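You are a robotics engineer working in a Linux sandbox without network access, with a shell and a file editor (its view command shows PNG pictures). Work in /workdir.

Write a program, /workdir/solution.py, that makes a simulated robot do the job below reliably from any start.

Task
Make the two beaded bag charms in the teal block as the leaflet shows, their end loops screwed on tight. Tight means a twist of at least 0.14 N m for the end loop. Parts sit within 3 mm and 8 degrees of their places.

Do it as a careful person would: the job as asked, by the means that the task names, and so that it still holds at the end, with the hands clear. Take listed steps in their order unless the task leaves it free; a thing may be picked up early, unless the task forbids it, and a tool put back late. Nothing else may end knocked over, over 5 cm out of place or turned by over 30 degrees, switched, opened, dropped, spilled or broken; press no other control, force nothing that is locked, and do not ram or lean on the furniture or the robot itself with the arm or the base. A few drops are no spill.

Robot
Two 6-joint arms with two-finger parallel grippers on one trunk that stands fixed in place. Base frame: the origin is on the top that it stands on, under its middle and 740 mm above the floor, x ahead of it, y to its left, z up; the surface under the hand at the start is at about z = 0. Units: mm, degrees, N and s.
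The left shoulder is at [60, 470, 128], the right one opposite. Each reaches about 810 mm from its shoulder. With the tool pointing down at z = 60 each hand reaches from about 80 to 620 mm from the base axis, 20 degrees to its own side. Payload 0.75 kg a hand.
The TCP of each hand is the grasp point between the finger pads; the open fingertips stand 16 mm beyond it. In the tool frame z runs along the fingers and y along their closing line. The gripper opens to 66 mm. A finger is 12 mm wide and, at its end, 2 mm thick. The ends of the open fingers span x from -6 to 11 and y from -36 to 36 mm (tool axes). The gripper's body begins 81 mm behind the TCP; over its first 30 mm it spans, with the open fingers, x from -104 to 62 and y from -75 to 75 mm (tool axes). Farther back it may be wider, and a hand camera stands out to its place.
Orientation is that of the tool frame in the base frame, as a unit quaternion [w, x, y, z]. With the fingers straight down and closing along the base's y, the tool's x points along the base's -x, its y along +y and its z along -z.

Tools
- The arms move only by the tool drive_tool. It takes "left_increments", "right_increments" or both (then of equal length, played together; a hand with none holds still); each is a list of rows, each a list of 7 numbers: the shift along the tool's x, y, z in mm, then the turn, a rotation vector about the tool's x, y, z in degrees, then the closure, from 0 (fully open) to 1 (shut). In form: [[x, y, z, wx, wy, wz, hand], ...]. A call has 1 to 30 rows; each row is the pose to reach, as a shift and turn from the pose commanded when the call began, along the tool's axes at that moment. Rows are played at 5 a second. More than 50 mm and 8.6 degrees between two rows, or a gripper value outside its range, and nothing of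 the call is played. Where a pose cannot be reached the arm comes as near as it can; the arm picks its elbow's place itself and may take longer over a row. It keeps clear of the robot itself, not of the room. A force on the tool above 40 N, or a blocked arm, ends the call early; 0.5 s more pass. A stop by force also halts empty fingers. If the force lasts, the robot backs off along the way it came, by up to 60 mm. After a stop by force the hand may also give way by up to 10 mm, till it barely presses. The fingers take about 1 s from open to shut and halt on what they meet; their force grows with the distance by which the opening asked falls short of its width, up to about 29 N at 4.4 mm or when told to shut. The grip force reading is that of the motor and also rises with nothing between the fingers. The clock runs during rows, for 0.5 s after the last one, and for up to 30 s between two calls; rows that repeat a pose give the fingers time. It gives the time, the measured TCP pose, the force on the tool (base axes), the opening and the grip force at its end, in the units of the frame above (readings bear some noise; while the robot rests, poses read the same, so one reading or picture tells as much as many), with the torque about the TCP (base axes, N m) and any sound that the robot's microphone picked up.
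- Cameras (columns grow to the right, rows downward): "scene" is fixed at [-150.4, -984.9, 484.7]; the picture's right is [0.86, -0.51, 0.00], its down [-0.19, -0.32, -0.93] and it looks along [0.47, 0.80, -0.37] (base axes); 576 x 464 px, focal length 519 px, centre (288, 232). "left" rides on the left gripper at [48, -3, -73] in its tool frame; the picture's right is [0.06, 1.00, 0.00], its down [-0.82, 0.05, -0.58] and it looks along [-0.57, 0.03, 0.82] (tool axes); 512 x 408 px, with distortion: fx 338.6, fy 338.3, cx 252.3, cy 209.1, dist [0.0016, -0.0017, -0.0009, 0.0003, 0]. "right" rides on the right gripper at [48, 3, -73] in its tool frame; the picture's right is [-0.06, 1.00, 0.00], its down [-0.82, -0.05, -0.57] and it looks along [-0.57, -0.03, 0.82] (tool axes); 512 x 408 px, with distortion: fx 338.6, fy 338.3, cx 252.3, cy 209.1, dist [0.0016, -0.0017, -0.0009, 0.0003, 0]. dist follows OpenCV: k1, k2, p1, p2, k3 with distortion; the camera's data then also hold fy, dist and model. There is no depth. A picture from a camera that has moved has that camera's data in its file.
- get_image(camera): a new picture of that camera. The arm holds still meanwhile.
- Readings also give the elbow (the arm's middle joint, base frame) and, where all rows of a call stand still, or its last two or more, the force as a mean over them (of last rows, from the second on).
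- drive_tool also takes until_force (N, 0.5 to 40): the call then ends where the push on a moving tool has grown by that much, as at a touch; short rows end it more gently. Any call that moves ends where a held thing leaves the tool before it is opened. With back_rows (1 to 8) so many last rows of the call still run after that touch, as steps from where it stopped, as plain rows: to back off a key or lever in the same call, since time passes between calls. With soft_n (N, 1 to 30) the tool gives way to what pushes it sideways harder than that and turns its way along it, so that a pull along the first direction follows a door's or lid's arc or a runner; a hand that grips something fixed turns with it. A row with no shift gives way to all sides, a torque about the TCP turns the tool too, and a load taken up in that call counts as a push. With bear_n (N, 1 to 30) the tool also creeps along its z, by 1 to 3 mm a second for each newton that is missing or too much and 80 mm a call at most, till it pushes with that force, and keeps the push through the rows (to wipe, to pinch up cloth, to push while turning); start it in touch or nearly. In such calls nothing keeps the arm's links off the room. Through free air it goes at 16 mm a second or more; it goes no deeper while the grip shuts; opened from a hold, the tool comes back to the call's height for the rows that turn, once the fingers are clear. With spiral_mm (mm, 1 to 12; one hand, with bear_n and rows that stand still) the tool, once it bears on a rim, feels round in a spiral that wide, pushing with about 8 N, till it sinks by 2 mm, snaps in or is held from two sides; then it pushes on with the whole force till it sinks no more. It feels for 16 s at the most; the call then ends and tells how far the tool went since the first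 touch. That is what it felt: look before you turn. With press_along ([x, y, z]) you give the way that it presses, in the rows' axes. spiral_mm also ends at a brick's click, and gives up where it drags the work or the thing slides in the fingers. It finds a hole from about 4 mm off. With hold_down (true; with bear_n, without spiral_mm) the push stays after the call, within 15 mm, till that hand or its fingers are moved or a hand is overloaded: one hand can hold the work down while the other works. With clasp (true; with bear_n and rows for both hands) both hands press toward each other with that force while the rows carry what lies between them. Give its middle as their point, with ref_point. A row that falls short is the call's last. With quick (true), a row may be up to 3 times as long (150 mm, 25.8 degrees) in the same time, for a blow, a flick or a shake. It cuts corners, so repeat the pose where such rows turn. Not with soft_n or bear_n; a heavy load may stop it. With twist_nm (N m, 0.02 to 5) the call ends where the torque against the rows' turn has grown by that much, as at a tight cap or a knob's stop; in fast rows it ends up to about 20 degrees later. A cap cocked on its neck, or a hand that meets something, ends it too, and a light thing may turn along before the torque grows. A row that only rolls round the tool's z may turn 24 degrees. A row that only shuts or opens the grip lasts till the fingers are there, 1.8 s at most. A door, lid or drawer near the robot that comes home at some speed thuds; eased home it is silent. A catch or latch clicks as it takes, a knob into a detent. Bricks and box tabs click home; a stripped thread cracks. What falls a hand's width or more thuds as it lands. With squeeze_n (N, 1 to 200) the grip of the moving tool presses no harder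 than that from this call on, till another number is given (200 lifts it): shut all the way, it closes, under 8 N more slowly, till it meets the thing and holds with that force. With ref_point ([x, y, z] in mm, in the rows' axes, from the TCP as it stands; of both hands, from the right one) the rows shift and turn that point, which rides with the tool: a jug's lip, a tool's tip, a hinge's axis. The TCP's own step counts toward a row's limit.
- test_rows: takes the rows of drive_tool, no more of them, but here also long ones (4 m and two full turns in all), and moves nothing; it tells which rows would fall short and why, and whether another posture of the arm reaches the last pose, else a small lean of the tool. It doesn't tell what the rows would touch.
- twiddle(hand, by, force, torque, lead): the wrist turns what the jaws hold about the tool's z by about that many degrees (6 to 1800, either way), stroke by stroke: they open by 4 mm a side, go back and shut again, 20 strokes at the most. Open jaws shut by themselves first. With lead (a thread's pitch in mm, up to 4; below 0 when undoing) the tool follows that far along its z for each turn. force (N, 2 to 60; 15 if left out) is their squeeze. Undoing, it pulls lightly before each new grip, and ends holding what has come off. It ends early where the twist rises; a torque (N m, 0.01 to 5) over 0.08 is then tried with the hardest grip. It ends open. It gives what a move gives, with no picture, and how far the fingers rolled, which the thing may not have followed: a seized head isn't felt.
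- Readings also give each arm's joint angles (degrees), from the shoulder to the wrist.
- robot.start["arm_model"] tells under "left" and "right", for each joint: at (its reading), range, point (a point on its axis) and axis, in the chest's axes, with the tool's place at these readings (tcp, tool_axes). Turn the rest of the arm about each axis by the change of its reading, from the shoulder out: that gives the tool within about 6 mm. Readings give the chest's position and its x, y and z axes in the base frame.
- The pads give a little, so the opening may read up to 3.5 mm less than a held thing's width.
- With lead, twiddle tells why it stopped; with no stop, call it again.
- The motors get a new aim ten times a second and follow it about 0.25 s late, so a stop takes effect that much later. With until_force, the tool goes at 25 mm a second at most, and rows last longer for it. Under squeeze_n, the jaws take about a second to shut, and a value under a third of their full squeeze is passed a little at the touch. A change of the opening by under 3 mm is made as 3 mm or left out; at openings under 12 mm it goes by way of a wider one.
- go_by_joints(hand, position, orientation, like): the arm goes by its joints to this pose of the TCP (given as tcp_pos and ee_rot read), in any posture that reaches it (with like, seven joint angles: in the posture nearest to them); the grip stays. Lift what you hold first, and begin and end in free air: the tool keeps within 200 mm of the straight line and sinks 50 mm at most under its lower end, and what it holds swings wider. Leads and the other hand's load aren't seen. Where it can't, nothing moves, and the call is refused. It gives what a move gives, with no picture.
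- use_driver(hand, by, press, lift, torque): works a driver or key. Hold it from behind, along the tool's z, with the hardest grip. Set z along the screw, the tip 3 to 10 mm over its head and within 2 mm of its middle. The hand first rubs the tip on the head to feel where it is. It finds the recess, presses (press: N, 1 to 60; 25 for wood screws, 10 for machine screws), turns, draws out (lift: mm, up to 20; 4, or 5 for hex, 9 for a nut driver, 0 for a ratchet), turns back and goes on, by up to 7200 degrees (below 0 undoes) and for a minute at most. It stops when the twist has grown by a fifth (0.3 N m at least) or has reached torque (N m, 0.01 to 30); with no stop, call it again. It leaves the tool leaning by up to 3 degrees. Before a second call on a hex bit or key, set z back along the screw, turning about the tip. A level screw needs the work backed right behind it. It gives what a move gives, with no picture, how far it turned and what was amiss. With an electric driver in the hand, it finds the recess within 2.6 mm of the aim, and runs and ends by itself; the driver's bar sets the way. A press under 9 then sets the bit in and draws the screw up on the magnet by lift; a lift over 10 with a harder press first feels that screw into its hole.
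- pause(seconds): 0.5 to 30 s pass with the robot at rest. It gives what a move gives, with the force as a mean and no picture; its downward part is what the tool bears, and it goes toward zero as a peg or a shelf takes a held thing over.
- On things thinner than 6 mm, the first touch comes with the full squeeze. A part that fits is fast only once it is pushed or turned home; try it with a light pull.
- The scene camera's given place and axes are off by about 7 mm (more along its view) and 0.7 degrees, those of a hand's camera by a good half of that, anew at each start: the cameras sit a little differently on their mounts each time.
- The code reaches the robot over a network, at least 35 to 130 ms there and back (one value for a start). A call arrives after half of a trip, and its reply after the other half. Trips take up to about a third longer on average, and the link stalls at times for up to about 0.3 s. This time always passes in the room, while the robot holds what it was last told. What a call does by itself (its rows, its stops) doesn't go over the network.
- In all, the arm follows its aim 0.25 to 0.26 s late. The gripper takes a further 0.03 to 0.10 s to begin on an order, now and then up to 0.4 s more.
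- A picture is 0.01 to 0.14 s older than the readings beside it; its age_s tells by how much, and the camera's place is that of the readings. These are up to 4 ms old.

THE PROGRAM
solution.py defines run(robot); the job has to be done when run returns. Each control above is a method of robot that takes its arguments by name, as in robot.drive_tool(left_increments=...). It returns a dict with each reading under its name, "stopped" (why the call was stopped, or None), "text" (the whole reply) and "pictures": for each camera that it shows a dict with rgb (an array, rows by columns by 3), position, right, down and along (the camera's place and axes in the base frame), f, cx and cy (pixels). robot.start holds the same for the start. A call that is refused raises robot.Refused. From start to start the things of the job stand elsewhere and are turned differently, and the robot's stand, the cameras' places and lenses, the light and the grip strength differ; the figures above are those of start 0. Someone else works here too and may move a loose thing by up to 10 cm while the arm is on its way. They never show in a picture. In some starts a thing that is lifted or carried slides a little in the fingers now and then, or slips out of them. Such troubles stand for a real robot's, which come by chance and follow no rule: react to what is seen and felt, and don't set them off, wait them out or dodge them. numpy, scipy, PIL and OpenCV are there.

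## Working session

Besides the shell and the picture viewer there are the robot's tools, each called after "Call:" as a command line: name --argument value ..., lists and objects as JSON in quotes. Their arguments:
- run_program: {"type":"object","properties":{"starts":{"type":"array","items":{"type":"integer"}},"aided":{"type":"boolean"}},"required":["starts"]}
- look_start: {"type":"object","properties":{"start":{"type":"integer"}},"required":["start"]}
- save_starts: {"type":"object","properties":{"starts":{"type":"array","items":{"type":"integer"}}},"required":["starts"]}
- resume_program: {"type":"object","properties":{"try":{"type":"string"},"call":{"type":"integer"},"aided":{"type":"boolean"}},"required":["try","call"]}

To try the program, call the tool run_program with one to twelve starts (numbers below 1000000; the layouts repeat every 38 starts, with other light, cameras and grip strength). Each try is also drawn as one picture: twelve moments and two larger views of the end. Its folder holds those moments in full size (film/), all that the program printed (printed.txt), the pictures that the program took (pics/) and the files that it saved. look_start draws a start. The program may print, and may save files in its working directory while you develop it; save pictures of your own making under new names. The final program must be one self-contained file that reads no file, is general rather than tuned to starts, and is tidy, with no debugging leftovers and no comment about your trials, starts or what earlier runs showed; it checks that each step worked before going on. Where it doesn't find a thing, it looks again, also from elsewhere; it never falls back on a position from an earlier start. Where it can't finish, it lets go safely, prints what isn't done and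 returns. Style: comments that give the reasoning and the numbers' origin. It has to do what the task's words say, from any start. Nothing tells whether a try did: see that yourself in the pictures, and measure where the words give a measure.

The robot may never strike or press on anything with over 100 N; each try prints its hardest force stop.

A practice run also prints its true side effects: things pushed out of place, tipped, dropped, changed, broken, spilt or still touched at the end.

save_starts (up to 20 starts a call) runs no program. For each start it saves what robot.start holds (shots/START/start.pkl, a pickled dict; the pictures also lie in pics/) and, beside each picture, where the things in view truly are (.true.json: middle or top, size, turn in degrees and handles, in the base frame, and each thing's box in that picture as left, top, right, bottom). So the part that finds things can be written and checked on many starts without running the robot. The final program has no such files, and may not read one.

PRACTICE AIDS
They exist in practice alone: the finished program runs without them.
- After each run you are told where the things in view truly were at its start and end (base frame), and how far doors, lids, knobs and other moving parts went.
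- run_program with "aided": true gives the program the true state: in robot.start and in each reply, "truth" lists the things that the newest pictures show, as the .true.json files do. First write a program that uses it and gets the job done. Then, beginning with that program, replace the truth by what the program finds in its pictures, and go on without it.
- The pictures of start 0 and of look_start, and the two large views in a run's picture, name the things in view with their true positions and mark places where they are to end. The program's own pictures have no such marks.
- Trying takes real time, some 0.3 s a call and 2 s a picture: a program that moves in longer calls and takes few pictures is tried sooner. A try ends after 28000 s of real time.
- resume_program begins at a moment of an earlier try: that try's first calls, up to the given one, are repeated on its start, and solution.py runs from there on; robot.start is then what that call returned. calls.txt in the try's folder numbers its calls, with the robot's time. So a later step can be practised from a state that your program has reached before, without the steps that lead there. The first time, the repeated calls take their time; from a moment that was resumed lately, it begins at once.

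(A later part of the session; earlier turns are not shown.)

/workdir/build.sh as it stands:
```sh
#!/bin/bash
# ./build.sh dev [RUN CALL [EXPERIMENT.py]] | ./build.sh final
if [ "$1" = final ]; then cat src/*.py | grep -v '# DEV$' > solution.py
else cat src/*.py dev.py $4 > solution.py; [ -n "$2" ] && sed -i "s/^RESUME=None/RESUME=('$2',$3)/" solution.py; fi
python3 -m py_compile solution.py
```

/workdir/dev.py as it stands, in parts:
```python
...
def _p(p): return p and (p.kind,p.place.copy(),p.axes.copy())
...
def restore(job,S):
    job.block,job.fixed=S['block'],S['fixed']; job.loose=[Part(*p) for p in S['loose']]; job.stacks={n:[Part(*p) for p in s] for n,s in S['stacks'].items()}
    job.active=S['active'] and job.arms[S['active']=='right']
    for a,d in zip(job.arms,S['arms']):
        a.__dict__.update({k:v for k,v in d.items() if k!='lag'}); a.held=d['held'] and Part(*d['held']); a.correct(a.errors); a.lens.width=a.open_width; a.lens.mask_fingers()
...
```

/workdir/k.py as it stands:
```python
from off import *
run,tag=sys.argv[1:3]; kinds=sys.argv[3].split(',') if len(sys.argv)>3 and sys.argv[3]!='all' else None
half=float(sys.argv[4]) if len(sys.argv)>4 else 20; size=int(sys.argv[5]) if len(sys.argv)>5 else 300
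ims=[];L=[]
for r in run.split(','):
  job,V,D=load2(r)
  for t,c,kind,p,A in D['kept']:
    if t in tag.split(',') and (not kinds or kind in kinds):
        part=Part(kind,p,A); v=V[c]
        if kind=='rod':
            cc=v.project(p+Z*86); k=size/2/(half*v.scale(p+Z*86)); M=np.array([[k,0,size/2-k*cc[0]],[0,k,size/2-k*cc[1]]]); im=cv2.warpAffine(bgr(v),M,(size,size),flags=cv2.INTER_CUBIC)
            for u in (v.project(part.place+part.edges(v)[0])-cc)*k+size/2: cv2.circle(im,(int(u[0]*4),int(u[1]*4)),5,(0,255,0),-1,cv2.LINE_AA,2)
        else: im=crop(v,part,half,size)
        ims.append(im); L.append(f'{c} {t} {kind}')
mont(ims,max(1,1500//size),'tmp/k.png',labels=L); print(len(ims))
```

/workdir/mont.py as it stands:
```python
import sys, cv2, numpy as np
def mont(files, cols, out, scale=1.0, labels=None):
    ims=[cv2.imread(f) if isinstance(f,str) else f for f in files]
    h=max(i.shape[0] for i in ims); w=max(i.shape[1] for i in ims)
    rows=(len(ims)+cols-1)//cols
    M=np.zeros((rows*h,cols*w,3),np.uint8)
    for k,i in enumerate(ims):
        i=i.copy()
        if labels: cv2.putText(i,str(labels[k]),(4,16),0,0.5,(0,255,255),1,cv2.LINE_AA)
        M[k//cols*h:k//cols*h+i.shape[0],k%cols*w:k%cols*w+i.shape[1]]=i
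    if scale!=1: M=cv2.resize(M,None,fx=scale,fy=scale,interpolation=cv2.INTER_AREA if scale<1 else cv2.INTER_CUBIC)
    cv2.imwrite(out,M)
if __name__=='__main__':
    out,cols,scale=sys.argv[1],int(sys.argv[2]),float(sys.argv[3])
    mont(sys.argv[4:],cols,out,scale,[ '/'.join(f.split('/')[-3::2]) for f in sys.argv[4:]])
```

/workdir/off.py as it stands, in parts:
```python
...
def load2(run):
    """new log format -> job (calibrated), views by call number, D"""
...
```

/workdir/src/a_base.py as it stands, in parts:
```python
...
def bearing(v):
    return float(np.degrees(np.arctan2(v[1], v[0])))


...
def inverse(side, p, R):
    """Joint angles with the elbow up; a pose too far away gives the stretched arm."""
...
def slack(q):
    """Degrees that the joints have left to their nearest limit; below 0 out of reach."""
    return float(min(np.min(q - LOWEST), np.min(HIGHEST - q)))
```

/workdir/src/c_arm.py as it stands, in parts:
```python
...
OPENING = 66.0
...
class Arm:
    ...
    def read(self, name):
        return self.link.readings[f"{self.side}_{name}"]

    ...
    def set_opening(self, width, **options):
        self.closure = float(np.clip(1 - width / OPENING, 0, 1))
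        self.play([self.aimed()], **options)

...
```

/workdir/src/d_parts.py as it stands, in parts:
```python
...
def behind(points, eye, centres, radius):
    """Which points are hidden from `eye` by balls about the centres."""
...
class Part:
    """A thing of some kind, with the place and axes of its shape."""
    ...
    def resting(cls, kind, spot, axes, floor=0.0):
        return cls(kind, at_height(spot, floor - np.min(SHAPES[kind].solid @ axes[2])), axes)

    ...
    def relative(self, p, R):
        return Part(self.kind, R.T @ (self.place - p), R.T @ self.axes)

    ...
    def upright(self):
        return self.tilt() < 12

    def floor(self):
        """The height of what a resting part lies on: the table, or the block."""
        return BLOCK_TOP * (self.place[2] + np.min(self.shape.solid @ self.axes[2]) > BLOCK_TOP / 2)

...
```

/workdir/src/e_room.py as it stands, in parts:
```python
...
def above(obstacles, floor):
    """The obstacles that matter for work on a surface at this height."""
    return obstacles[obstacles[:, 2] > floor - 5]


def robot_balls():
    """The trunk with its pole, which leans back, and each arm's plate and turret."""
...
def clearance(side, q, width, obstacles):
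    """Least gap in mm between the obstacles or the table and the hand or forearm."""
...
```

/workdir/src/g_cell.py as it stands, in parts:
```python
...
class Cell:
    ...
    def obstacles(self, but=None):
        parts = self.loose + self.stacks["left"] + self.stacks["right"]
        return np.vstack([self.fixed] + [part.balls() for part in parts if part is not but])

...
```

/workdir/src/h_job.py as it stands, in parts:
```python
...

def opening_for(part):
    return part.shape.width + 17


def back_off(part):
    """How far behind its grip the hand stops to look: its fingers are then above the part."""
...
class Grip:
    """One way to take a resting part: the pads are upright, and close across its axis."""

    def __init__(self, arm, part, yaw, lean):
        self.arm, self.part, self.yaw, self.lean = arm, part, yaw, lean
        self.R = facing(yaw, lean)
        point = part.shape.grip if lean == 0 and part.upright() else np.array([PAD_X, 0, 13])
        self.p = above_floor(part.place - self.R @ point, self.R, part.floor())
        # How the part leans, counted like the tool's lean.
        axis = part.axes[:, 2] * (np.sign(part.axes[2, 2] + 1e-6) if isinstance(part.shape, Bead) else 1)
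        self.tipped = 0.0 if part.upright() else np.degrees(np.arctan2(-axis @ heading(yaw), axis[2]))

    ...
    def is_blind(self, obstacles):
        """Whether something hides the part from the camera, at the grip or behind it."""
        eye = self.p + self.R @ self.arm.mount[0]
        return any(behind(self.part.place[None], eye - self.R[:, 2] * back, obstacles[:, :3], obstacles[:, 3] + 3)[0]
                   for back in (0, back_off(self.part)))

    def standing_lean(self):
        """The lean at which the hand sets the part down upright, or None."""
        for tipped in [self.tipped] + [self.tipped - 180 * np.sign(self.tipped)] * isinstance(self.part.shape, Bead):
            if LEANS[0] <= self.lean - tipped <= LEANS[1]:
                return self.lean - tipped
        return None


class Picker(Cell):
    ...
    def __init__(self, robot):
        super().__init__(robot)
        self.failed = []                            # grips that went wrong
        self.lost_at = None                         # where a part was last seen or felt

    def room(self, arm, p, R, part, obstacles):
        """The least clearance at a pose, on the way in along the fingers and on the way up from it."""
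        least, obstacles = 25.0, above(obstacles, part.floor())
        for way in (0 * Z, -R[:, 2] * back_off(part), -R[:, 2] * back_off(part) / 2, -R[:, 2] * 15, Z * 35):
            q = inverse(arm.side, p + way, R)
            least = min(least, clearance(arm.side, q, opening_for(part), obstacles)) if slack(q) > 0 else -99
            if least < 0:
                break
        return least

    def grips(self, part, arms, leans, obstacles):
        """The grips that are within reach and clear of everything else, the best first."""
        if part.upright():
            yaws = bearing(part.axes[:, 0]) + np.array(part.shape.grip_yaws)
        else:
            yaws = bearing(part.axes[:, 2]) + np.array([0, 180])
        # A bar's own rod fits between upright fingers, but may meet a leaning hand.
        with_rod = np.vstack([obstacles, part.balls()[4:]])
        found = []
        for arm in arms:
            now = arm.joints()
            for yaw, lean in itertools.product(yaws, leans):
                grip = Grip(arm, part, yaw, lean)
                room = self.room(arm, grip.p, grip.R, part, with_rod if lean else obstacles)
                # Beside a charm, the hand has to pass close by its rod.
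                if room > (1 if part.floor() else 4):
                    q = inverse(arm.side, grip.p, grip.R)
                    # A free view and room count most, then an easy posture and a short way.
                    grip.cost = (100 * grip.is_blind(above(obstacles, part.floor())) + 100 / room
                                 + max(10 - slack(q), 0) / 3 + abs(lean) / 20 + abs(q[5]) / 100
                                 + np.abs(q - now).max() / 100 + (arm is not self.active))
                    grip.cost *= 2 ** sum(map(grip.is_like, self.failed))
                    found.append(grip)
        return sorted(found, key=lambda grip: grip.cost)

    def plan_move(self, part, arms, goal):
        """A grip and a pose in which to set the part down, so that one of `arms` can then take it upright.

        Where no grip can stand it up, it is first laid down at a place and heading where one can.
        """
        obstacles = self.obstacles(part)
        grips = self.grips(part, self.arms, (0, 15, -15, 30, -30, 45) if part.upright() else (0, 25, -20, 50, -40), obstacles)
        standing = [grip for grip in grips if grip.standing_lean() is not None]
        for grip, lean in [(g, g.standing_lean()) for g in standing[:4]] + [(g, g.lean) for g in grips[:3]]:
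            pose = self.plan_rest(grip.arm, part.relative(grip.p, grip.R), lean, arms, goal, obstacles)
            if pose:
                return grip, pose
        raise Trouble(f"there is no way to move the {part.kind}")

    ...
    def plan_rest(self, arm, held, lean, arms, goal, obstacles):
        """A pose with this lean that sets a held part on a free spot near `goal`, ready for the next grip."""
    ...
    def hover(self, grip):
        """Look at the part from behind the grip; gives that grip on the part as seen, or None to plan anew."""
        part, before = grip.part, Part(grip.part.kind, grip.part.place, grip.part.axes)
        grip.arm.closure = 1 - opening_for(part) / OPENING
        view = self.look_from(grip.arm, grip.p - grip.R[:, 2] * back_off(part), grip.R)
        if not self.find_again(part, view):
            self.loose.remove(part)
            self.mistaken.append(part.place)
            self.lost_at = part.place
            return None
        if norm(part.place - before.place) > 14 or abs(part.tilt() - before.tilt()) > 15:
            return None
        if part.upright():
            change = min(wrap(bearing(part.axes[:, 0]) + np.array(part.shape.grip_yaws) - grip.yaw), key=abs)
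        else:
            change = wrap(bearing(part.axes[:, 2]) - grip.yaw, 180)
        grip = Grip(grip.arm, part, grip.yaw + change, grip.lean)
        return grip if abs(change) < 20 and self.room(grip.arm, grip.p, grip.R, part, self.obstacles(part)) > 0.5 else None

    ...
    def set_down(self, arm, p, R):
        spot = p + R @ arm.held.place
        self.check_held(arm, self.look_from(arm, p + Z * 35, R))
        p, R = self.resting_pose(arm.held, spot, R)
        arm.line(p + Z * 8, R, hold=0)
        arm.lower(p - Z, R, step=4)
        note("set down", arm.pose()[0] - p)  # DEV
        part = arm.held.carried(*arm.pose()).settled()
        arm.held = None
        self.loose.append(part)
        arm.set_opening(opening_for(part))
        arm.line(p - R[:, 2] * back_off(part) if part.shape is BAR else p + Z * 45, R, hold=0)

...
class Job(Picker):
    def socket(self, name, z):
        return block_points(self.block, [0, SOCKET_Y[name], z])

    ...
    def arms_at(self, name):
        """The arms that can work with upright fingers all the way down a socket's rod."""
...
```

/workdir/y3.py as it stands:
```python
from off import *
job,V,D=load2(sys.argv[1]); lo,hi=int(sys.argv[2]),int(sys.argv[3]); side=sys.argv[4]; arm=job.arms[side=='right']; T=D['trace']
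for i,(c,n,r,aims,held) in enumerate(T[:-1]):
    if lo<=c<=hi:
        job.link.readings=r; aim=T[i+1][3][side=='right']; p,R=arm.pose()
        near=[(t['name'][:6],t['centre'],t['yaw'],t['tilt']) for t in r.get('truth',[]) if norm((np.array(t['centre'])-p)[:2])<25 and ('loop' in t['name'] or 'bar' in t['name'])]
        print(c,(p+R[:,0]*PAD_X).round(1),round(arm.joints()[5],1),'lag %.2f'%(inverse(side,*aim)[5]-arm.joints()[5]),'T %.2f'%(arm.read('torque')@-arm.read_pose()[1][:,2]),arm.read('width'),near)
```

```bash
cd /workdir; python - <<'E'
def sub(p,a,b):
    s=open(p).read(); assert s.count(a)==1,(p,a,s.count(a)); open(p,'w').write(s.replace(a,b))
H='src/h_job.py'
sub(H,'''

def opening_for(part):
    return part.shape.width + 17
''','''# How much wider than a part the fingers open, and the least room that the hand asks for:
# as a rule, and where a part lies wedged between other things.
EASY, CRAMPED = (17, 4), (7, 1)
''')
sub(H,'''    def __init__(self, arm, part, yaw, lean):
        self.arm, self.part, self.yaw, self.lean = arm, part, yaw, lean
''','''    def __init__(self, arm, part, yaw, lean, spare):
        self.arm, self.part, self.yaw, self.lean, self.spare = arm, part, yaw, lean, spare
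''')
sub(H,'''        """Whether something hides the part from the camera, at the grip or behind it."""
        eye = self.p + self.R @ self.arm.mount[0]
        return any(behind(self.part.place[None], eye - self.R[:, 2] * back, obstacles[:, :3], obstacles[:, 3] + 3)[0]
''','''        """Whether something thicker than a rod hides the part from the camera, at the grip or behind it."""
        eye, thick = self.p + self.R @ self.arm.mount[0], above(obstacles[obstacles[:, 3] > 5], self.part.floor())
        return any(behind(self.part.place[None], eye - self.R[:, 2] * back, thick[:, :3], thick[:, 3] + 2)[0]
''')
sub(H,"def room(self, arm, p, R, part, obstacles):","def room(self, arm, p, R, part, obstacles, spare=EASY[0]):")
sub(H,"clearance(arm.side, q, opening_for(part), obstacles))","clearance(arm.side, q, part.shape.width + spare, obstacles))")
sub(H,'''    def grips(self, part, arms, leans, obstacles):
        """The grips that are within reach and clear of everything else, the best first."""
''','''    def grips(self, part, arms, leans, obstacles, spare=EASY[0], least=EASY[1]):
        """The grips that are within reach, clear of everything else and with a free view, the best first."""
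''')
sub(H,'''                grip = Grip(arm, part, yaw, lean)
                room = self.room(arm, grip.p, grip.R, part, with_rod if lean else obstacles)
                # Beside a charm, the hand has to pass close by its rod.
                if room > (1 if part.floor() else 4):
                    q = inverse(arm.side, grip.p, grip.R)
                    # A free view and room count most, then an easy posture and a short way.
                    grip.cost = (100 * grip.is_blind(above(obstacles, part.floor())) + 100 / room
                                 + max(10 - slack(q), 0) / 3 + abs(lean) / 20 + abs(q[5]) / 100
''','''                grip = Grip(arm, part, yaw, lean, spare)
                room = self.room(arm, grip.p, grip.R, part, with_rod if lean else obstacles, spare)
                if room > least and not grip.is_blind(obstacles):
                    q = inverse(arm.side, grip.p, grip.R)
                    # Room counts most, then an easy posture and a short way.
                    grip.cost = (100 / room + max(10 - slack(q), 0) / 3 + abs(lean) / 20 + abs(q[5]) / 100
''')
sub(H,'''        grips = self.grips(part, self.arms, (0, 15, -15, 30, -30, 45) if part.upright() else (0, 25, -20, 50, -40), obstacles)
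        standing = [grip for grip in grips if grip.standing_lean() is not None]
        for grip, lean in [(g, g.standing_lean()) for g in standing[:4]] + [(g, g.lean) for g in grips[:3]]:
            pose = self.plan_rest(grip.arm, part.relative(grip.p, grip.R), lean, arms, goal, obstacles)
            if pose:
                return grip, pose
''','''        leans = (0, 15, -15, 30, -30, 45) if part.upright() else (0, 25, -20, 50, -40)
        for margins in (EASY, CRAMPED):
            grips = self.grips(part, self.arms, leans, obstacles, *margins)
            standing = [grip for grip in grips if grip.standing_lean() is not None]
            for grip, lean in [(g, g.standing_lean()) for g in standing[:4]] + [(g, g.lean) for g in grips[:3]]:
                pose = self.plan_rest(grip.arm, part.relative(grip.p, grip.R), lean, arms, goal, obstacles)
                if pose:
                    return grip, pose
''')
sub(H,"grip.arm.closure = 1 - opening_for(part) / OPENING","grip.arm.closure = 1 - (part.shape.width + grip.spare) / OPENING")
sub(H,'''        grip = Grip(grip.arm, part, grip.yaw + change, grip.lean)
        return grip if abs(change) < 20 and self.room(grip.arm, grip.p, grip.R, part, self.obstacles(part)) > 0.5 else None''','''        grip = Grip(grip.arm, part, grip.yaw + change, grip.lean, grip.spare)
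        room = self.room(grip.arm, grip.p, grip.R, part, self.obstacles(part), grip.spare)
        return grip if abs(change) < 20 and room > CRAMPED[1] else None''')
sub(H,"arm.set_opening(opening_for(part))","arm.set_opening(part.shape.width + EASY[0])")
E
grep -n opening_for src/*; sed -n 1,14p src/h_job.py; cat > z1.py <<'E'
from off import *
exec(open('dev.py').read().split('# ---- dev helpers')[1].split('_put=Job.put')[0].split('def _p(p)')[1].join(['def _p(p)','']))
job,V,D=load2('031_start20'); restore(job,D['end'])
part=min([p for p in job.loose if p.kind=='black'],key=lambda p:p.place[0])
job.fixed=np.vstack([robot_balls(),job.fixed[14+54:]])
t=time.time(); g,pose=job.plan_move(part,job.arms_at('right'),job.socket('right',50)); print(g.arm.side,g.yaw,g.lean,g.spare,g.cost,pose[0],time.time()-t)
job,V,D=load2('027_start3'); restore(job,D['end'])
part=Part.resting('gold',np.array([270.5,-71.6,0]),np.eye(3),24)
t=time.time(); g,pose=job.plan_move(part,job.arms_at('right'),job.socket('right',50)); print(g.arm.side,g.yaw,g.lean,g.spare,g.cost,pose[0],time.time()-t)
job,V,D=load2('028_start3'); restore(job,D['end'])
part=job.loose[0]; print(part.place,part.axes)
t=time.time(); g,pose=job.plan_move(part,job.arms_at('right'),job.socket('right',50)); print(g.arm.side,g.yaw,g.lean,g.spare,g.cost,pose[0],time.time()-t)
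E
python z1.py 2>&1 | tail -8
```

```text
# ------------------------------------------------ taking and setting down

LEANS = (-42, 52)           # beyond these the camera or the housing opposite it meets the table
TIPS = np.array([[TIP_FAR, 0, TIP_Z], [TIP_NEAR, 0, TIP_Z]])
# How much wider than a part the fingers open, and the least room that the hand asks for:
# as a rule, and where a part lies wedged between other things.
EASY, CRAMPED = (17, 4), (7, 1)


def back_off(part):
    """How far behind its grip the hand stops to look: its fingers are then above the part."""
    return 112 if part.shape is BAR and part.tilt() < 45 else 60
 [ 0.31 -0.    0.95]
 [ 0.    1.    0.  ]]
Traceback (most recent call last):
  File "/workdir/z1.py", line 12, in <module>
    t=time.time(); g,pose=job.plan_move(part,job.arms_at('right'),job.socket('right',50)); print(g.arm.side,g.yaw,g.lean,g.spare,g.cost,pose[0],time.time()-t)
                          ~~~~~~~~~~~~~^^^^^^^^^^^^^^^^^^^^^^^^^^^^^^^^^^^^^^^^^^^^^^^^^^
  File "<string>", line 106, in plan_move
off.Trouble: there is no way to move the loop
```

```bash
cd /workdir; python z1.py 2>&1 | head -3; cat > z6.py <<'E'
from off import *
exec(open('dev.py').read().split('# ---- dev helpers')[1].split('_put=Job.put')[0].split('def _p(p)')[1].join(['def _p(p)','']))
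job,V,D=load2('028_start3'); restore(job,D['end'])
part=job.loose[0]; obs=job.obstacles(part); print(part.place,bearing(part.axes[:,2]))
for arm in job.arms:
    for lean in (0,25,-20,50,-40):
      r=[round(job.room(arm,g.p,g.R,part,obs,7)) for g in [Grip(arm,part,y,lean,7) for y in range(0,360,15)]]
      print(arm.side[0],'%3d'%lean,' '.join('%3d'%x if x>-50 else '  .' for x in r))
E
python z6.py
```

```text
left 285.0 45 7 22.95382581759228 [194.8  -70.46  18.61] 1.0122058391571045
right 105.0 15 7 30.34055387020556 [ 364.89 -174.88   18.76] 0.35656070709228516
[ 284.7  -105.78   32.  ] [[-0.95 -0.    0.31]
[ 284.7  -105.78   32.  ] 72.0
l   0   .   .   .   .   .   .   .   .   .   .   .   .   .   .   .   .   .   .   .   .   .   .   .   .
l  25 -20   .   .   .   .   .   .   .   .   .   .   .   .   .   . -18 -21 -19 -14 -14 -14 -13 -19 -20
l -20   .   .   . -20 -20 -21 -16   .   . -16 -20 -20   .   .   .   .   .   .   .   .   .   .   .   .
l  50 -14   .   .   .   .   .   .   .   .   .   .   .   .   .   .  -6 -15 -25 -22   .   . -22 -26 -15
l -40   .   .   .  -7 -15 -26 -21 -22 -22 -21 -26 -16 -16   .   .   .   .   .   .   .   .   .   .   .
r   0 -13 -18 -18 -17 -12  -5 -11 -16 -16 -16 -16 -16 -17 -17 -18  -9   . -13 -16 -16 -16 -16 -16 -16
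r  25 -20 -19 -10  -2  -7 -16 -21 -18 -15 -12  -7   0   6  -2 -12   .   . -19 -14 -14 -14 -13 -19 -20
r -20   4  -2  -7 -20 -20 -21 -16 -17 -17 -16 -20 -20 -21 -19 -10  -2   . -16 -21 -19 -16 -13 -11  -2
r  50 -14 -17 -10  -1   . -16 -16 -10  -6  -2   2   6   8   .   .   .   .   . -22 -20 -20 -22 -26 -15
r -40   7  11   .  -7 -15 -26 -21 -22 -22 -21 -26 -16 -16 -19 -10   .   . -16 -17 -18 -12  -4  -1   3
```

```bash
cd /workdir; python st.py 031 | cut -c1-150 | grep '!\|T ' | grep -v start20; ./build.sh dev
```

```text
   ! 031_start26 279 421 taken gold [ 2.7  0.  12.6] [-0.2  0.  -0.1] [-0.2  0.7  4.1] 0.4
   ! 031_start27 315 427 taken gold [ 3.1 -0.1 13.4] [ 0.2 -0.1 -0.4] [-0.2  0.9  9.7] 0.38
   ! 031_start29 254 379 taken gold [ 3.1  0.1 12.4] [-0.1  0.1 -0.1] [-0.3  0.8  9.3] 0.47
   ! 031_start25 514 763 held loop [ 3.2  0.1 13. ] [ 0.2 -0.   0.1] [ 0.1  5.3 -0.2] 0.51
   ! 031_start29 519 776 held loop [ 3.1 -0.1 10.7] [ 0.3  0.  -0. ] [-0.4 -4.9  4.5] 0.55 far
   ! 031_start26 123 219 again green [ 391.5 -229.8   10.5] [12.2  6.4  3. ] 60 -62 0.0 0.93
   ! 031_start28 308 448 again pink [353.3 218.7  10.6] [18.8  0.5  3.1] 84 -19 0.38 0.44
```

Call:
run_program --starts '[20,30,31,32,33,34]' --aided true

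```text
start 20: the program ran to its end; ended at 944 s after 592 calls; force stops 0; side effects: none; picture: runs/032_start20/film.png
truly, at the start (base frame, mm): charm bar middle [196.0, 126.0, 49.0], turned -72.0 degrees; round bead middle [206.0, 185.0, 9.0], turned 37.0 degrees; flat bead middle [189.0, -98.0, 5.0], turned -111.0 degrees; long bead middle [22.0, 145.0, 10.0], turned 52.0 degrees; flat bead middle [40.0, 63.0, 5.0], turned 93.0 degrees; faceted bead middle [204.0, 33.0, 8.0], turned -14.0 degrees; charm bar middle [44.0, -138.0, 49.0], turned -72.0 degrees; faceted bead middle [112.0, -91.0, 8.0], turned 116.0 degrees; flat bead middle [77.0, 290.0, 5.0], turned 48.0 degrees; round bead middle [24.0, 204.0, 9.0], turned -140.0 degrees; flat bead middle [97.0, -138.0, 5.0], turned 6.0 degrees; long bead middle [253.0, 62.0, 10.0], turned -84.0 degrees; end loop middle [187.0, 268.0, 8.0], turned 51.0 degrees; end loop middle [87.0, -209.0, 8.0], turned -15.0 degrees; bead pattern card middle [348.0, -325.0, 133.0], turned -92.0 degrees; leaflet middle [404.0, 150.0, 133.0], turned -89.0 degrees
truly, at the end (base frame, mm): charm bar middle [110.0, 102.0, 63.0], turned -92.0 degrees; round bead middle [109.0, 102.0, 43.0], turned 16.0 degrees; flat bead middle [110.0, 102.0, 56.0], turned -131.0 degrees; long bead middle [110.0, 102.0, 71.0], turned 65.0 degrees; flat bead middle [109.0, 18.0, 53.0], turned 17.0 degrees; faceted bead middle [110.0, 102.0, 97.0], turned -33.0 degrees; charm bar middle [110.0, 18.0, 63.0], turned -1.0 degrees; faceted bead middle [110.0, 18.0, 41.0], turned 151.0 degrees; flat bead middle [110.0, 102.0, 85.0], turned 48.0 degrees; round bead middle [109.0, 18.0, 67.0], turned -111.0 degrees;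 flat bead middle [109.0, 18.0, 80.0], turned -2.0 degrees; long bead middle [110.0, 18.0, 95.0], turned 156.0 degrees; end loop middle [111.0, 103.0, 121.0], turned 40.0 degrees; end loop middle [111.0, 19.0, 121.0], turned 25.0 degrees; bead pattern card middle [348.0, -325.0, 133.0], turned -92.0 degrees; sign post middle [153.0, -683.0, 103.0], turned 90.0 degrees
done 592
troubles: []

start 30: the program ran to its end; ended at 1138 s after 699 calls; force stops 0; side effects: none; picture: runs/032_start30/film.png
truly, at the start (base frame, mm): charm bar middle [192.0, 35.0, 49.0], turned -79.0 degrees; round bead middle [296.0, 129.0, 9.0], turned 133.0 degrees; flat bead middle [108.0, -265.0, 5.0], turned 62.0 degrees; long bead middle [332.0, 228.0, 10.0], turned -113.0 degrees; flat bead middle [127.0, -84.0, 5.0], turned 88.0 degrees; faceted bead middle [422.0, 120.0, 8.0], turned -152.0 degrees; charm bar middle [293.0, -262.0, 49.0], turned -106.0 degrees; faceted bead middle [324.0, -176.0, 8.0], turned -102.0 degrees; flat bead middle [377.0, 163.0, 5.0], turned -69.0 degrees; round bead middle [163.0, 238.0, 9.0], turned -162.0 degrees; end loop middle [80.0, 173.0, 8.0], turned -162.0 degrees; end loop middle [154.0, -184.0, 8.0], turned 103.0 degrees; leaflet middle [561.0, -79.0, 133.0], turned -89.0 degrees; round stone middle [270.0, 505.0, 8.0], turned -90.0 degrees; oval stone middle [205.0, 510.0, 8.0], turned -65.0 degrees
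truly, at the end (base frame, mm): charm bar middle [260.0, -48.0, 63.0], turned 179.0 degrees; flat bead middle [260.0, -132.0, 80.0], turned 27.0 degrees; faceted bead middle [260.0, -49.0, 97.0], turned 4.0 degrees; charm bar middle [260.0, -132.0, 63.0], turned -1.0 degrees; round bead middle [259.0, -132.0, 67.0], turned -125.0 degrees; long bead middle [260.0, -132.0, 95.0], turned 81.0 degrees; end loop middle [259.0, -48.0, 121.0], turned 163.0 degrees; end loop middle [260.0, -131.0, 121.0], turned 93.0 degrees; round stone middle [270.0, 505.0, 8.0], turned -90.0 degrees; oval stone middle [205.0, 510.0, 8.0], turned -65.0 degrees; bead pattern card middle [537.0, -416.0, 133.0], turned -96.0 degrees
done 699
troubles: ['549 876 TROUBLE stopped in row 6 (right hand): the held thing left the tool; the commanded pose is now the measured one']

start 31: the program ran to its end; ended at 969 s after 636 calls; force stops 0; side effects: none; picture: runs/032_start31/film.png
truly, at the start (base frame, mm): charm bar middle [472.0, -45.0, 49.0], turned -67.0 degrees; round bead middle [380.0, 53.0, 9.0], turned 134.0 degrees; flat bead middle [355.0, -334.0, 5.0], turned 9.0 degrees; long bead middle [209.0, 149.0, 10.0], turned 47.0 degrees; flat bead middle [389.0, -448.0, 5.0], turned -175.0 degrees; faceted bead middle [330.0, 84.0, 8.0], turned 103.0 degrees; charm bar middle [392.0, -237.0, 49.0], turned -98.0 degrees; faceted bead middle [281.0, -204.0, 8.0], turned 174.0 degrees; flat bead middle [426.0, 153.0, 5.0], turned -178.0 degrees; round bead middle [370.0, 222.0, 9.0], turned -11.0 degrees; flat bead middle [437.0, -90.0, 5.0], turned 152.0 degrees; long bead middle [467.0, -193.0, 10.0], turned -39.0 degrees; end loop middle [209.0,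 -71.0, 8.0], turned 177.0 degrees; end loop middle [267.0, -409.0, 8.0], turned 129.0 degrees; leaflet middle [641.0, 6.0, 133.0], turned -88.0 degrees; round stone middle [370.0, 505.0, 8.0], turned -90.0 degrees
truly, at the end (base frame, mm): charm bar middle [360.0, -48.0, 63.0], turned -2.0 degrees; round bead middle [359.0, -48.0, 43.0], turned -180.0 degrees; faceted bead middle [360.0, -48.0, 97.0], turned -92.0 degrees; charm bar middle [360.0, -132.0, 63.0], turned -2.0 degrees; long bead middle [361.0, -132.0, 95.0], turned -29.0 degrees; end loop middle [359.0, -48.0, 121.0], turned -175.0 degrees; end loop middle [361.0, -133.0, 121.0], turned -49.0 degrees; oval stone middle [305.0, 510.0, 8.0], turned -65.0 degrees; round stone middle [370.0, 505.0, 8.0], turned -90.0 degrees; bead pattern card middle [614.0, -490.0, 133.0], turned -54.0 degrees
done 636
troubles: []

start 32: the program ran to its end; ended at 982 s after 619 calls; force stops 0; side effects: none; picture: runs/032_start32/film.png
truly, at the start (base frame, mm): charm bar middle [330.0, 130.0, 49.0], turned -129.0 degrees; round bead middle [410.0, 148.0, 9.0], turned -97.0 degrees; flat bead middle [435.0, -237.0, 5.0], turned -170.0 degrees; long bead middle [153.0, 2.0, 10.0], turned 169.0 degrees; flat bead middle [439.0, -161.0, 5.0], turned -48.0 degrees; faceted bead middle [362.0, 46.0, 8.0], turned 6.0 degrees; charm bar middle [340.0, -240.0, 49.0], turned -76.0 degrees; faceted bead middle [251.0, -264.0, 8.0], turned 141.0 degrees; flat bead middle [409.0, 41.0, 5.0], turned -165.0 degrees; round bead middle [470.0, -92.0, 9.0], turned -9.0 degrees; flat bead middle [278.0, -432.0, 5.0], turned -67.0 degrees; long bead middle [254.0, -63.0, 10.0], turned 67.0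 degrees; end loop middle [319.0, 240.0, 8.0], turned 130.0 degrees; end loop middle [219.0, -390.0, 8.0], turned 163.0 degrees; leaflet middle [659.0, -59.0, 133.0], turned -90.0 degrees; bead pattern card middle [627.0, -424.0, 133.0], turned -109.0 degrees
truly, at the end (base frame, mm): charm bar middle [360.0, -48.0, 63.0], turned -92.0 degrees; round bead middle [360.0, -48.0, 43.0], turned -69.0 degrees; flat bead middle [360.0, -48.0, 56.0], turned 154.0 degrees; flat bead middle [360.0, -132.0, 53.0], turned -58.0 degrees; faceted bead middle [361.0, -48.0, 97.0], turned 91.0 degrees; charm bar middle [360.0, -132.0, 63.0], turned -1.0 degrees; faceted bead middle [359.0, -131.0, 41.0], turned 135.0 degrees; round bead middle [359.0, -132.0, 67.0], turned -48.0 degrees; flat bead middle [360.0, -132.0, 80.0], turned 137.0 degrees; end loop middle [361.0, -48.0, 121.0], turned -36.0 degrees; end loop middle [360.0, -133.0, 121.0], turned -70.0 degrees; oval stone middle [305.0, 510.0, 8.0], turned -65.0 degrees; bead pattern card middle [627.0, -424.0, 133.0], turned -109.0 degrees
done 619
troubles: []

start 33: the program ran to its end; ended at 940 s after 591 calls; force stops 0; side effects: none; picture: runs/032_start33/film.png
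truly, at the start (base frame, mm): charm bar middle [427.0, 46.0, 49.0], turned -72.0 degrees; round bead middle [170.0, 209.0, 9.0], turned -12.0 degrees; flat bead middle [381.0, -258.0, 5.0], turned -126.0 degrees; long bead middle [414.0, 176.0, 10.0], turned -125.0 degrees; flat bead middle [346.0, -148.0, 5.0], turned -51.0 degrees; faceted bead middle [313.0, 191.0, 8.0], turned 40.0 degrees; charm bar middle [315.0, -207.0, 49.0], turned -78.0 degrees; faceted bead middle [406.0, -67.0, 8.0], turned 50.0 degrees; flat bead middle [301.0, 128.0, 5.0], turned -24.0 degrees; round bead middle [376.0, 26.0, 9.0], turned 101.0 degrees; flat bead middle [182.0, -9.0, 5.0], turned -132.0 degrees; long bead middle [223.0, -60.0, 10.0], turned 131.0 degrees; end loop middle [179.0, 46.0, 8.0], turned 71.0 degrees; end loop middle [283.0, -254.0, 8.0], turned 78.0 degrees; leaflet middle [607.0, -26.0, 133.0], turned -87.0 degrees; bead pattern card middle [478.0, -434.0, 133.0], turned -129.0 degrees
truly, at the end (base frame, mm): charm bar middle [310.0, 2.0, 63.0], turned -92.0 degrees; round bead middle [310.0, 2.0, 43.0], turned -18.0 degrees; flat bead middle [310.0, -82.0, 80.0], turned -100.0 degrees; long bead middle [310.0, 2.0, 71.0], turned -148.0 degrees; flat bead middle [310.0, -81.0, 53.0], turned -38.0 degrees; faceted bead middle [310.0, 3.0, 97.0], turned 10.0 degrees; charm bar middle [310.0, -82.0, 63.0], turned -91.0 degrees; faceted bead middle [311.0, -81.0, 41.0], turned 66.0 degrees; flat bead middle [310.0, 2.0, 85.0], turned -37.0 degrees; round bead middle [310.0, -81.0, 67.0], turned 168.0 degrees; flat bead middle [310.0, 2.0, 56.0], turned 136.0 degrees; end loop middle [311.0, 2.0, 121.0], turned -6.0 degrees; end loop middle [310.0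, -83.0, 121.0], turned -94.0 degrees; bead pattern card middle [478.0, -434.0, 133.0], turned -129.0 degrees
done 591
troubles: []

start 34: the program ran to its end; ended at 984 s after 638 calls; force stops 0; side effects: none; picture: runs/032_start34/film.png
truly, at the start (base frame, mm): charm bar middle [243.0, 182.0, 49.0], turned -115.0 degrees; round bead middle [249.0, 268.0, 9.0], turned -106.0 degrees; flat bead middle [274.0, -225.0, 5.0], turned 155.0 degrees; long bead middle [372.0, 3.0, 10.0], turned 140.0 degrees; flat bead middle [426.0, -19.0, 5.0], turned -113.0 degrees; faceted bead middle [187.0, 349.0, 8.0], turned 87.0 degrees; charm bar middle [262.0, -157.0, 49.0], turned -71.0 degrees; faceted bead middle [221.0, -123.0, 8.0], turned -90.0 degrees; flat bead middle [382.0, -43.0, 5.0], turned -37.0 degrees; round bead middle [190.0, 164.0, 9.0], turned 154.0 degrees; flat bead middle [327.0, -87.0, 5.0], turned -74.0 degrees; long bead middle [164.0, -29.0, 10.0], turned -7.0 degrees; end loop middle [363.0, 201.0, 8.0], turned 108.0 degrees; end loop middle [221.0, -242.0, 8.0], turned 180.0 degrees; leaflet middle [563.0, 40.0, 133.0], turned -90.0 degrees; bead pattern card middle [501.0, -333.0, 133.0], turned -95.0 degrees
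truly, at the end (base frame, mm): charm bar middle [260.0, 52.0, 63.0], turned 178.0 degrees; round bead middle [260.0, 52.0, 43.0], turned -137.0 degrees; flat bead middle [260.0, -33.0, 80.0], turned 172.0 degrees; long bead middle [260.0, 52.0, 71.0], turned 117.0 degrees; flat bead middle [260.0, 53.0, 85.0], turned -65.0 degrees; faceted bead middle [260.0, 52.0, 97.0], turned 137.0 degrees; charm bar middle [260.0, -32.0, 63.0], turned -92.0 degrees; faceted bead middle [259.0, -32.0, 41.0], turned -78.0 degrees; flat bead middle [260.0, -33.0, 53.0], turned -28.0 degrees; round bead middle [261.0, -32.0, 67.0], turned -122.0 degrees; flat bead middle [260.0, 53.0, 56.0], turned 121.0 degrees; long bead middle [260.0, -32.0, 95.0], turned 69.0 degrees; end loop middle [261.0, 52.0, 121.0], turned -35.0 degrees; end loop middle [261.0, -33.0, 121.0], turned -51.0 degrees; bead pattern card middle [501.0, -333.0, 133.0], turned -95.0 degrees; sign post middle [303.0, -733.0, 103.0], turned 90.0 degrees
done 638
troubles: []
```

```bash
cd /workdir; grep -B6 -A22 'held thing left' runs/032_start30/notes.txt | cut -c1-140; python y3.py 032_start30 545 550 right 2>&1 | cut -c1-200 | tail; python st.py 032 | cut -c1-150 | grep '!\|T '; grep -h -B3 'slipped out\|left the tool' runs/02[56]*/notes.txt | cut -c1-120
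```

```text
536 857 == PUT loop right
536 857 fetch loop right [ 143.6 -187.3    8. ] 192 0 5.8 [ 364.1 -171.5   21. ]
539 861 again loop [ 145.1 -184.     8.1] [1.5 3.3 0.1] 90 68 0.81 0.08
542 865 down loop [-0.2 -0.6  0.1]
543 866 gripped 15.3 22.0
544 866 taken loop [ 4.4  0.  12. ] [ 0.2  0.  -0.4] [-0.1  0.6  0.1] 0.57
549 876 TROUBLE stopped in row 6 (right hand): the held thing left the tool; the commanded pose is now the measured one
555 885 found loop [ 384.6 -160.3    8. ] 90 27 2
555 885 fetch loop right [ 384.6 -160.3    8. ] 108 50 20.1 [ 367.7 -185.8   13.6]
558 891 again loop [ 394.2 -177.9    7.9] [  9.6 -17.6  -0.1] 90 11 0.42 0.3
563 898 found loop [ 384.4 -159.7    8. ] 90 20 2
563 898 fetch loop right [ 384.4 -159.7    8. ] -72 -40 20.5 [ 366.8 -182.4   17.2]
567 908 again loop [ 388.8 -158.2    8. ] [ 4.4  1.4 -0. ] 90 65 0.96 0.1
570 912 down loop [-0.3 -0.6  0.2]
571 913 gripped 14.5 21.7
572 913 taken loop [ 4.1  0.3 13.1] [ 0.1  0.3 -0.1] [ 0.1 -1.1 -0.5] 0.82
578 924 held loop [ 4.1  0.3 13.1] [-0.1 -0.1 -0. ] [-0.2 -0.9  1.7] 0.78 
580 926 set down [-0.5  0.3  0.9]
582 928 fetch loop right [ 364.2 -174.9    6. ] 13 0 5.8 None
586 935 again loop [ 364.1 -176.6    6. ] [-0.1 -1.6  0. ] 0 54 0.73 0.07
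589 939 down loop [-0.4 -0.4  0.5]
590 940 gripped 14.5 22.2
591 940 taken loop [ 2.  -0.1 11.4] [-1.3 -0.1 -0.1] [-0.3  0.7 -3. ] 0.67
595 947 held loop [ 2.  -0.1 11.4] [ 0.  -0.2 -0. ] [0.5 1.8 0.1] 0.63 
595 947 rod [-0.  -0.6  0. ] 10.7 0.91
597 950 over [-0.1 -0.2  4.6] [-0.1 -0.2  4.6]
598 952 touch (0, 0) [ 1.   1.3 -5.5] [0.7, 1.4, 9.0]
600 959 started -135 135 [ 4.1 -3.8 -6.5] [0.2, 1.2, 4.8] 0.0480165245584033
604 970 stroke [ 0.3 -0.5 -1.2]
545 [ 144.4 -185.7   55.9] -114.8 lag 0.02 T 0.04 15.3 [('end lo', [154.0, -186.0, 43.0], 103.0, 91)]
546 [ 143.9 -186.   169. ] -114.5 lag -0.19 T 0.02 15.3 [('end lo', [153.0, -185.0, 157.0], 103.0, 91)]
547 [ 364.3 -178.   169.4] -56.5 lag 0.07 T -0.03 15.3 [('end lo', [368.0, -187.0, 157.0], 15.0, 91)]
548 [ 364.8 -175.1   56.5] -56.6 lag 0.00 T 0.03 0.0 []
549 [ 364.7 -175.2   56.5] -56.6 lag -0.00 T -0.04 0.0 []
550 [ 365.1 -175.5   56.7] -56.7 lag 0.10 T -0.03 35.9 []
   ! 032_start30 150 254 taken gold [ 2.3  0.  12.7] [-0.3  0.  -0.2] [ 0.2  0.5 -5.8] 0.35
   ! 032_start33 261 403 taken gold [ 2.   0.1 12.5] [-0.4  0.1 -0.2] [-0.2  0.2 12.1] 0.47
   ! 032_start34 275 409 taken gold [ 3.4  0.1 12.2] [-0.5  0.1 -0.1] [-0.3  0.9 -5.7] 0.41
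   ! 032_start30 407 632 held loop [ 4.3  0.1 12.4] [ 0.1 -0.1 -0. ] [-0.  -1.3 -2.3] 0.43
   ! 032_start30 558 891 again loop [ 394.2 -177.9    7.9] [  9.6 -17.6  -0.1] 90 11 0.42 0.3
   ! 032_start33 147 248 again black [ 352.6 -151.6   10.2] [ 4.7 -3.2  5.7] 75 -16 0.1 0.37
   ! 032_start34 501 745 again loop [ 223.2 -234.8    8. ] [ 4.8 17.8 -0. ] 90 29 0.48 0.11
   ! 032_start34 505 750 again loop [ 221.5 -240.6    8. ] [-1.7 -5.8 -0. ] 90 13 0.49 0.08
   T 032_start30 549 876 TROUBLE stopped in row 6 (right hand): the held thing left the tool; the commanded pose is now the measured one
48 109 again bar [198.7  27.8  10. ] [ 1.  -0.5 -0. ] 0 66 0.75 0.14
51 113 down bar [ 0.2 -1.2 -0.8]
52 115 gripped 19.2 22.6
55 119 TROUBLE the bar slipped out
```

```bash
cd /workdir; sed -n '/== PUT loop right/,/set down/p' runs/032_start34/notes.txt | cut -c1-130; python k.py 032_start34,032_start30 hover loop 35 300
```

```text
497 737 == PUT loop right
497 737 fetch loop left [ 218.4 -252.6    8. ] 264 50 13.3 [370.5 -40.3  13.6]
501 745 again loop [ 223.2 -234.8    8. ] [ 4.8 17.8 -0. ] 90 29 0.48 0.11
501 745 fetch loop left [ 223.2 -234.8    8. ] 268 50 11.6 [370.5 -40.3  13.6]
505 750 again loop [ 221.5 -240.6    8. ] [-1.7 -5.8 -0. ] 90 13 0.49 0.08
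510 757 found loop [ 221.8 -252.6    8. ] 90 17 2
510 757 fetch loop right [ 221.8 -252.6    8. ] 96 -40 9.7 [364.  -82.5  17.2]
514 767 again loop [ 221.6 -253.4    8.1] [-0.2 -0.7  0.1] 90 73 0.93 0.08
514 767 fetch loop right [ 221.6 -253.4    8.1] 268 50 14.8 [ 200.4 -128.9   13.6]
519 777 again loop [ 220.9 -254.7    8. ] [-0.7 -1.4 -0.1] 90 26 0.68 0.08
522 780 down loop [0.  0.1 0.8]
523 782 gripped 15.2 30.9
524 782 taken loop [ 6.9  0.1 10.6] [ 2.5  0.1 -2.9] [0.  1.2 0.1] 0.63
529 790 held loop [ 6.9  0.1 10.6] [-1.2  0.  -0. ] [ 0.1 -1.3 -1.1] 0.51 far
531 792 set down [ 0.8 -0.   1.9]
16
```

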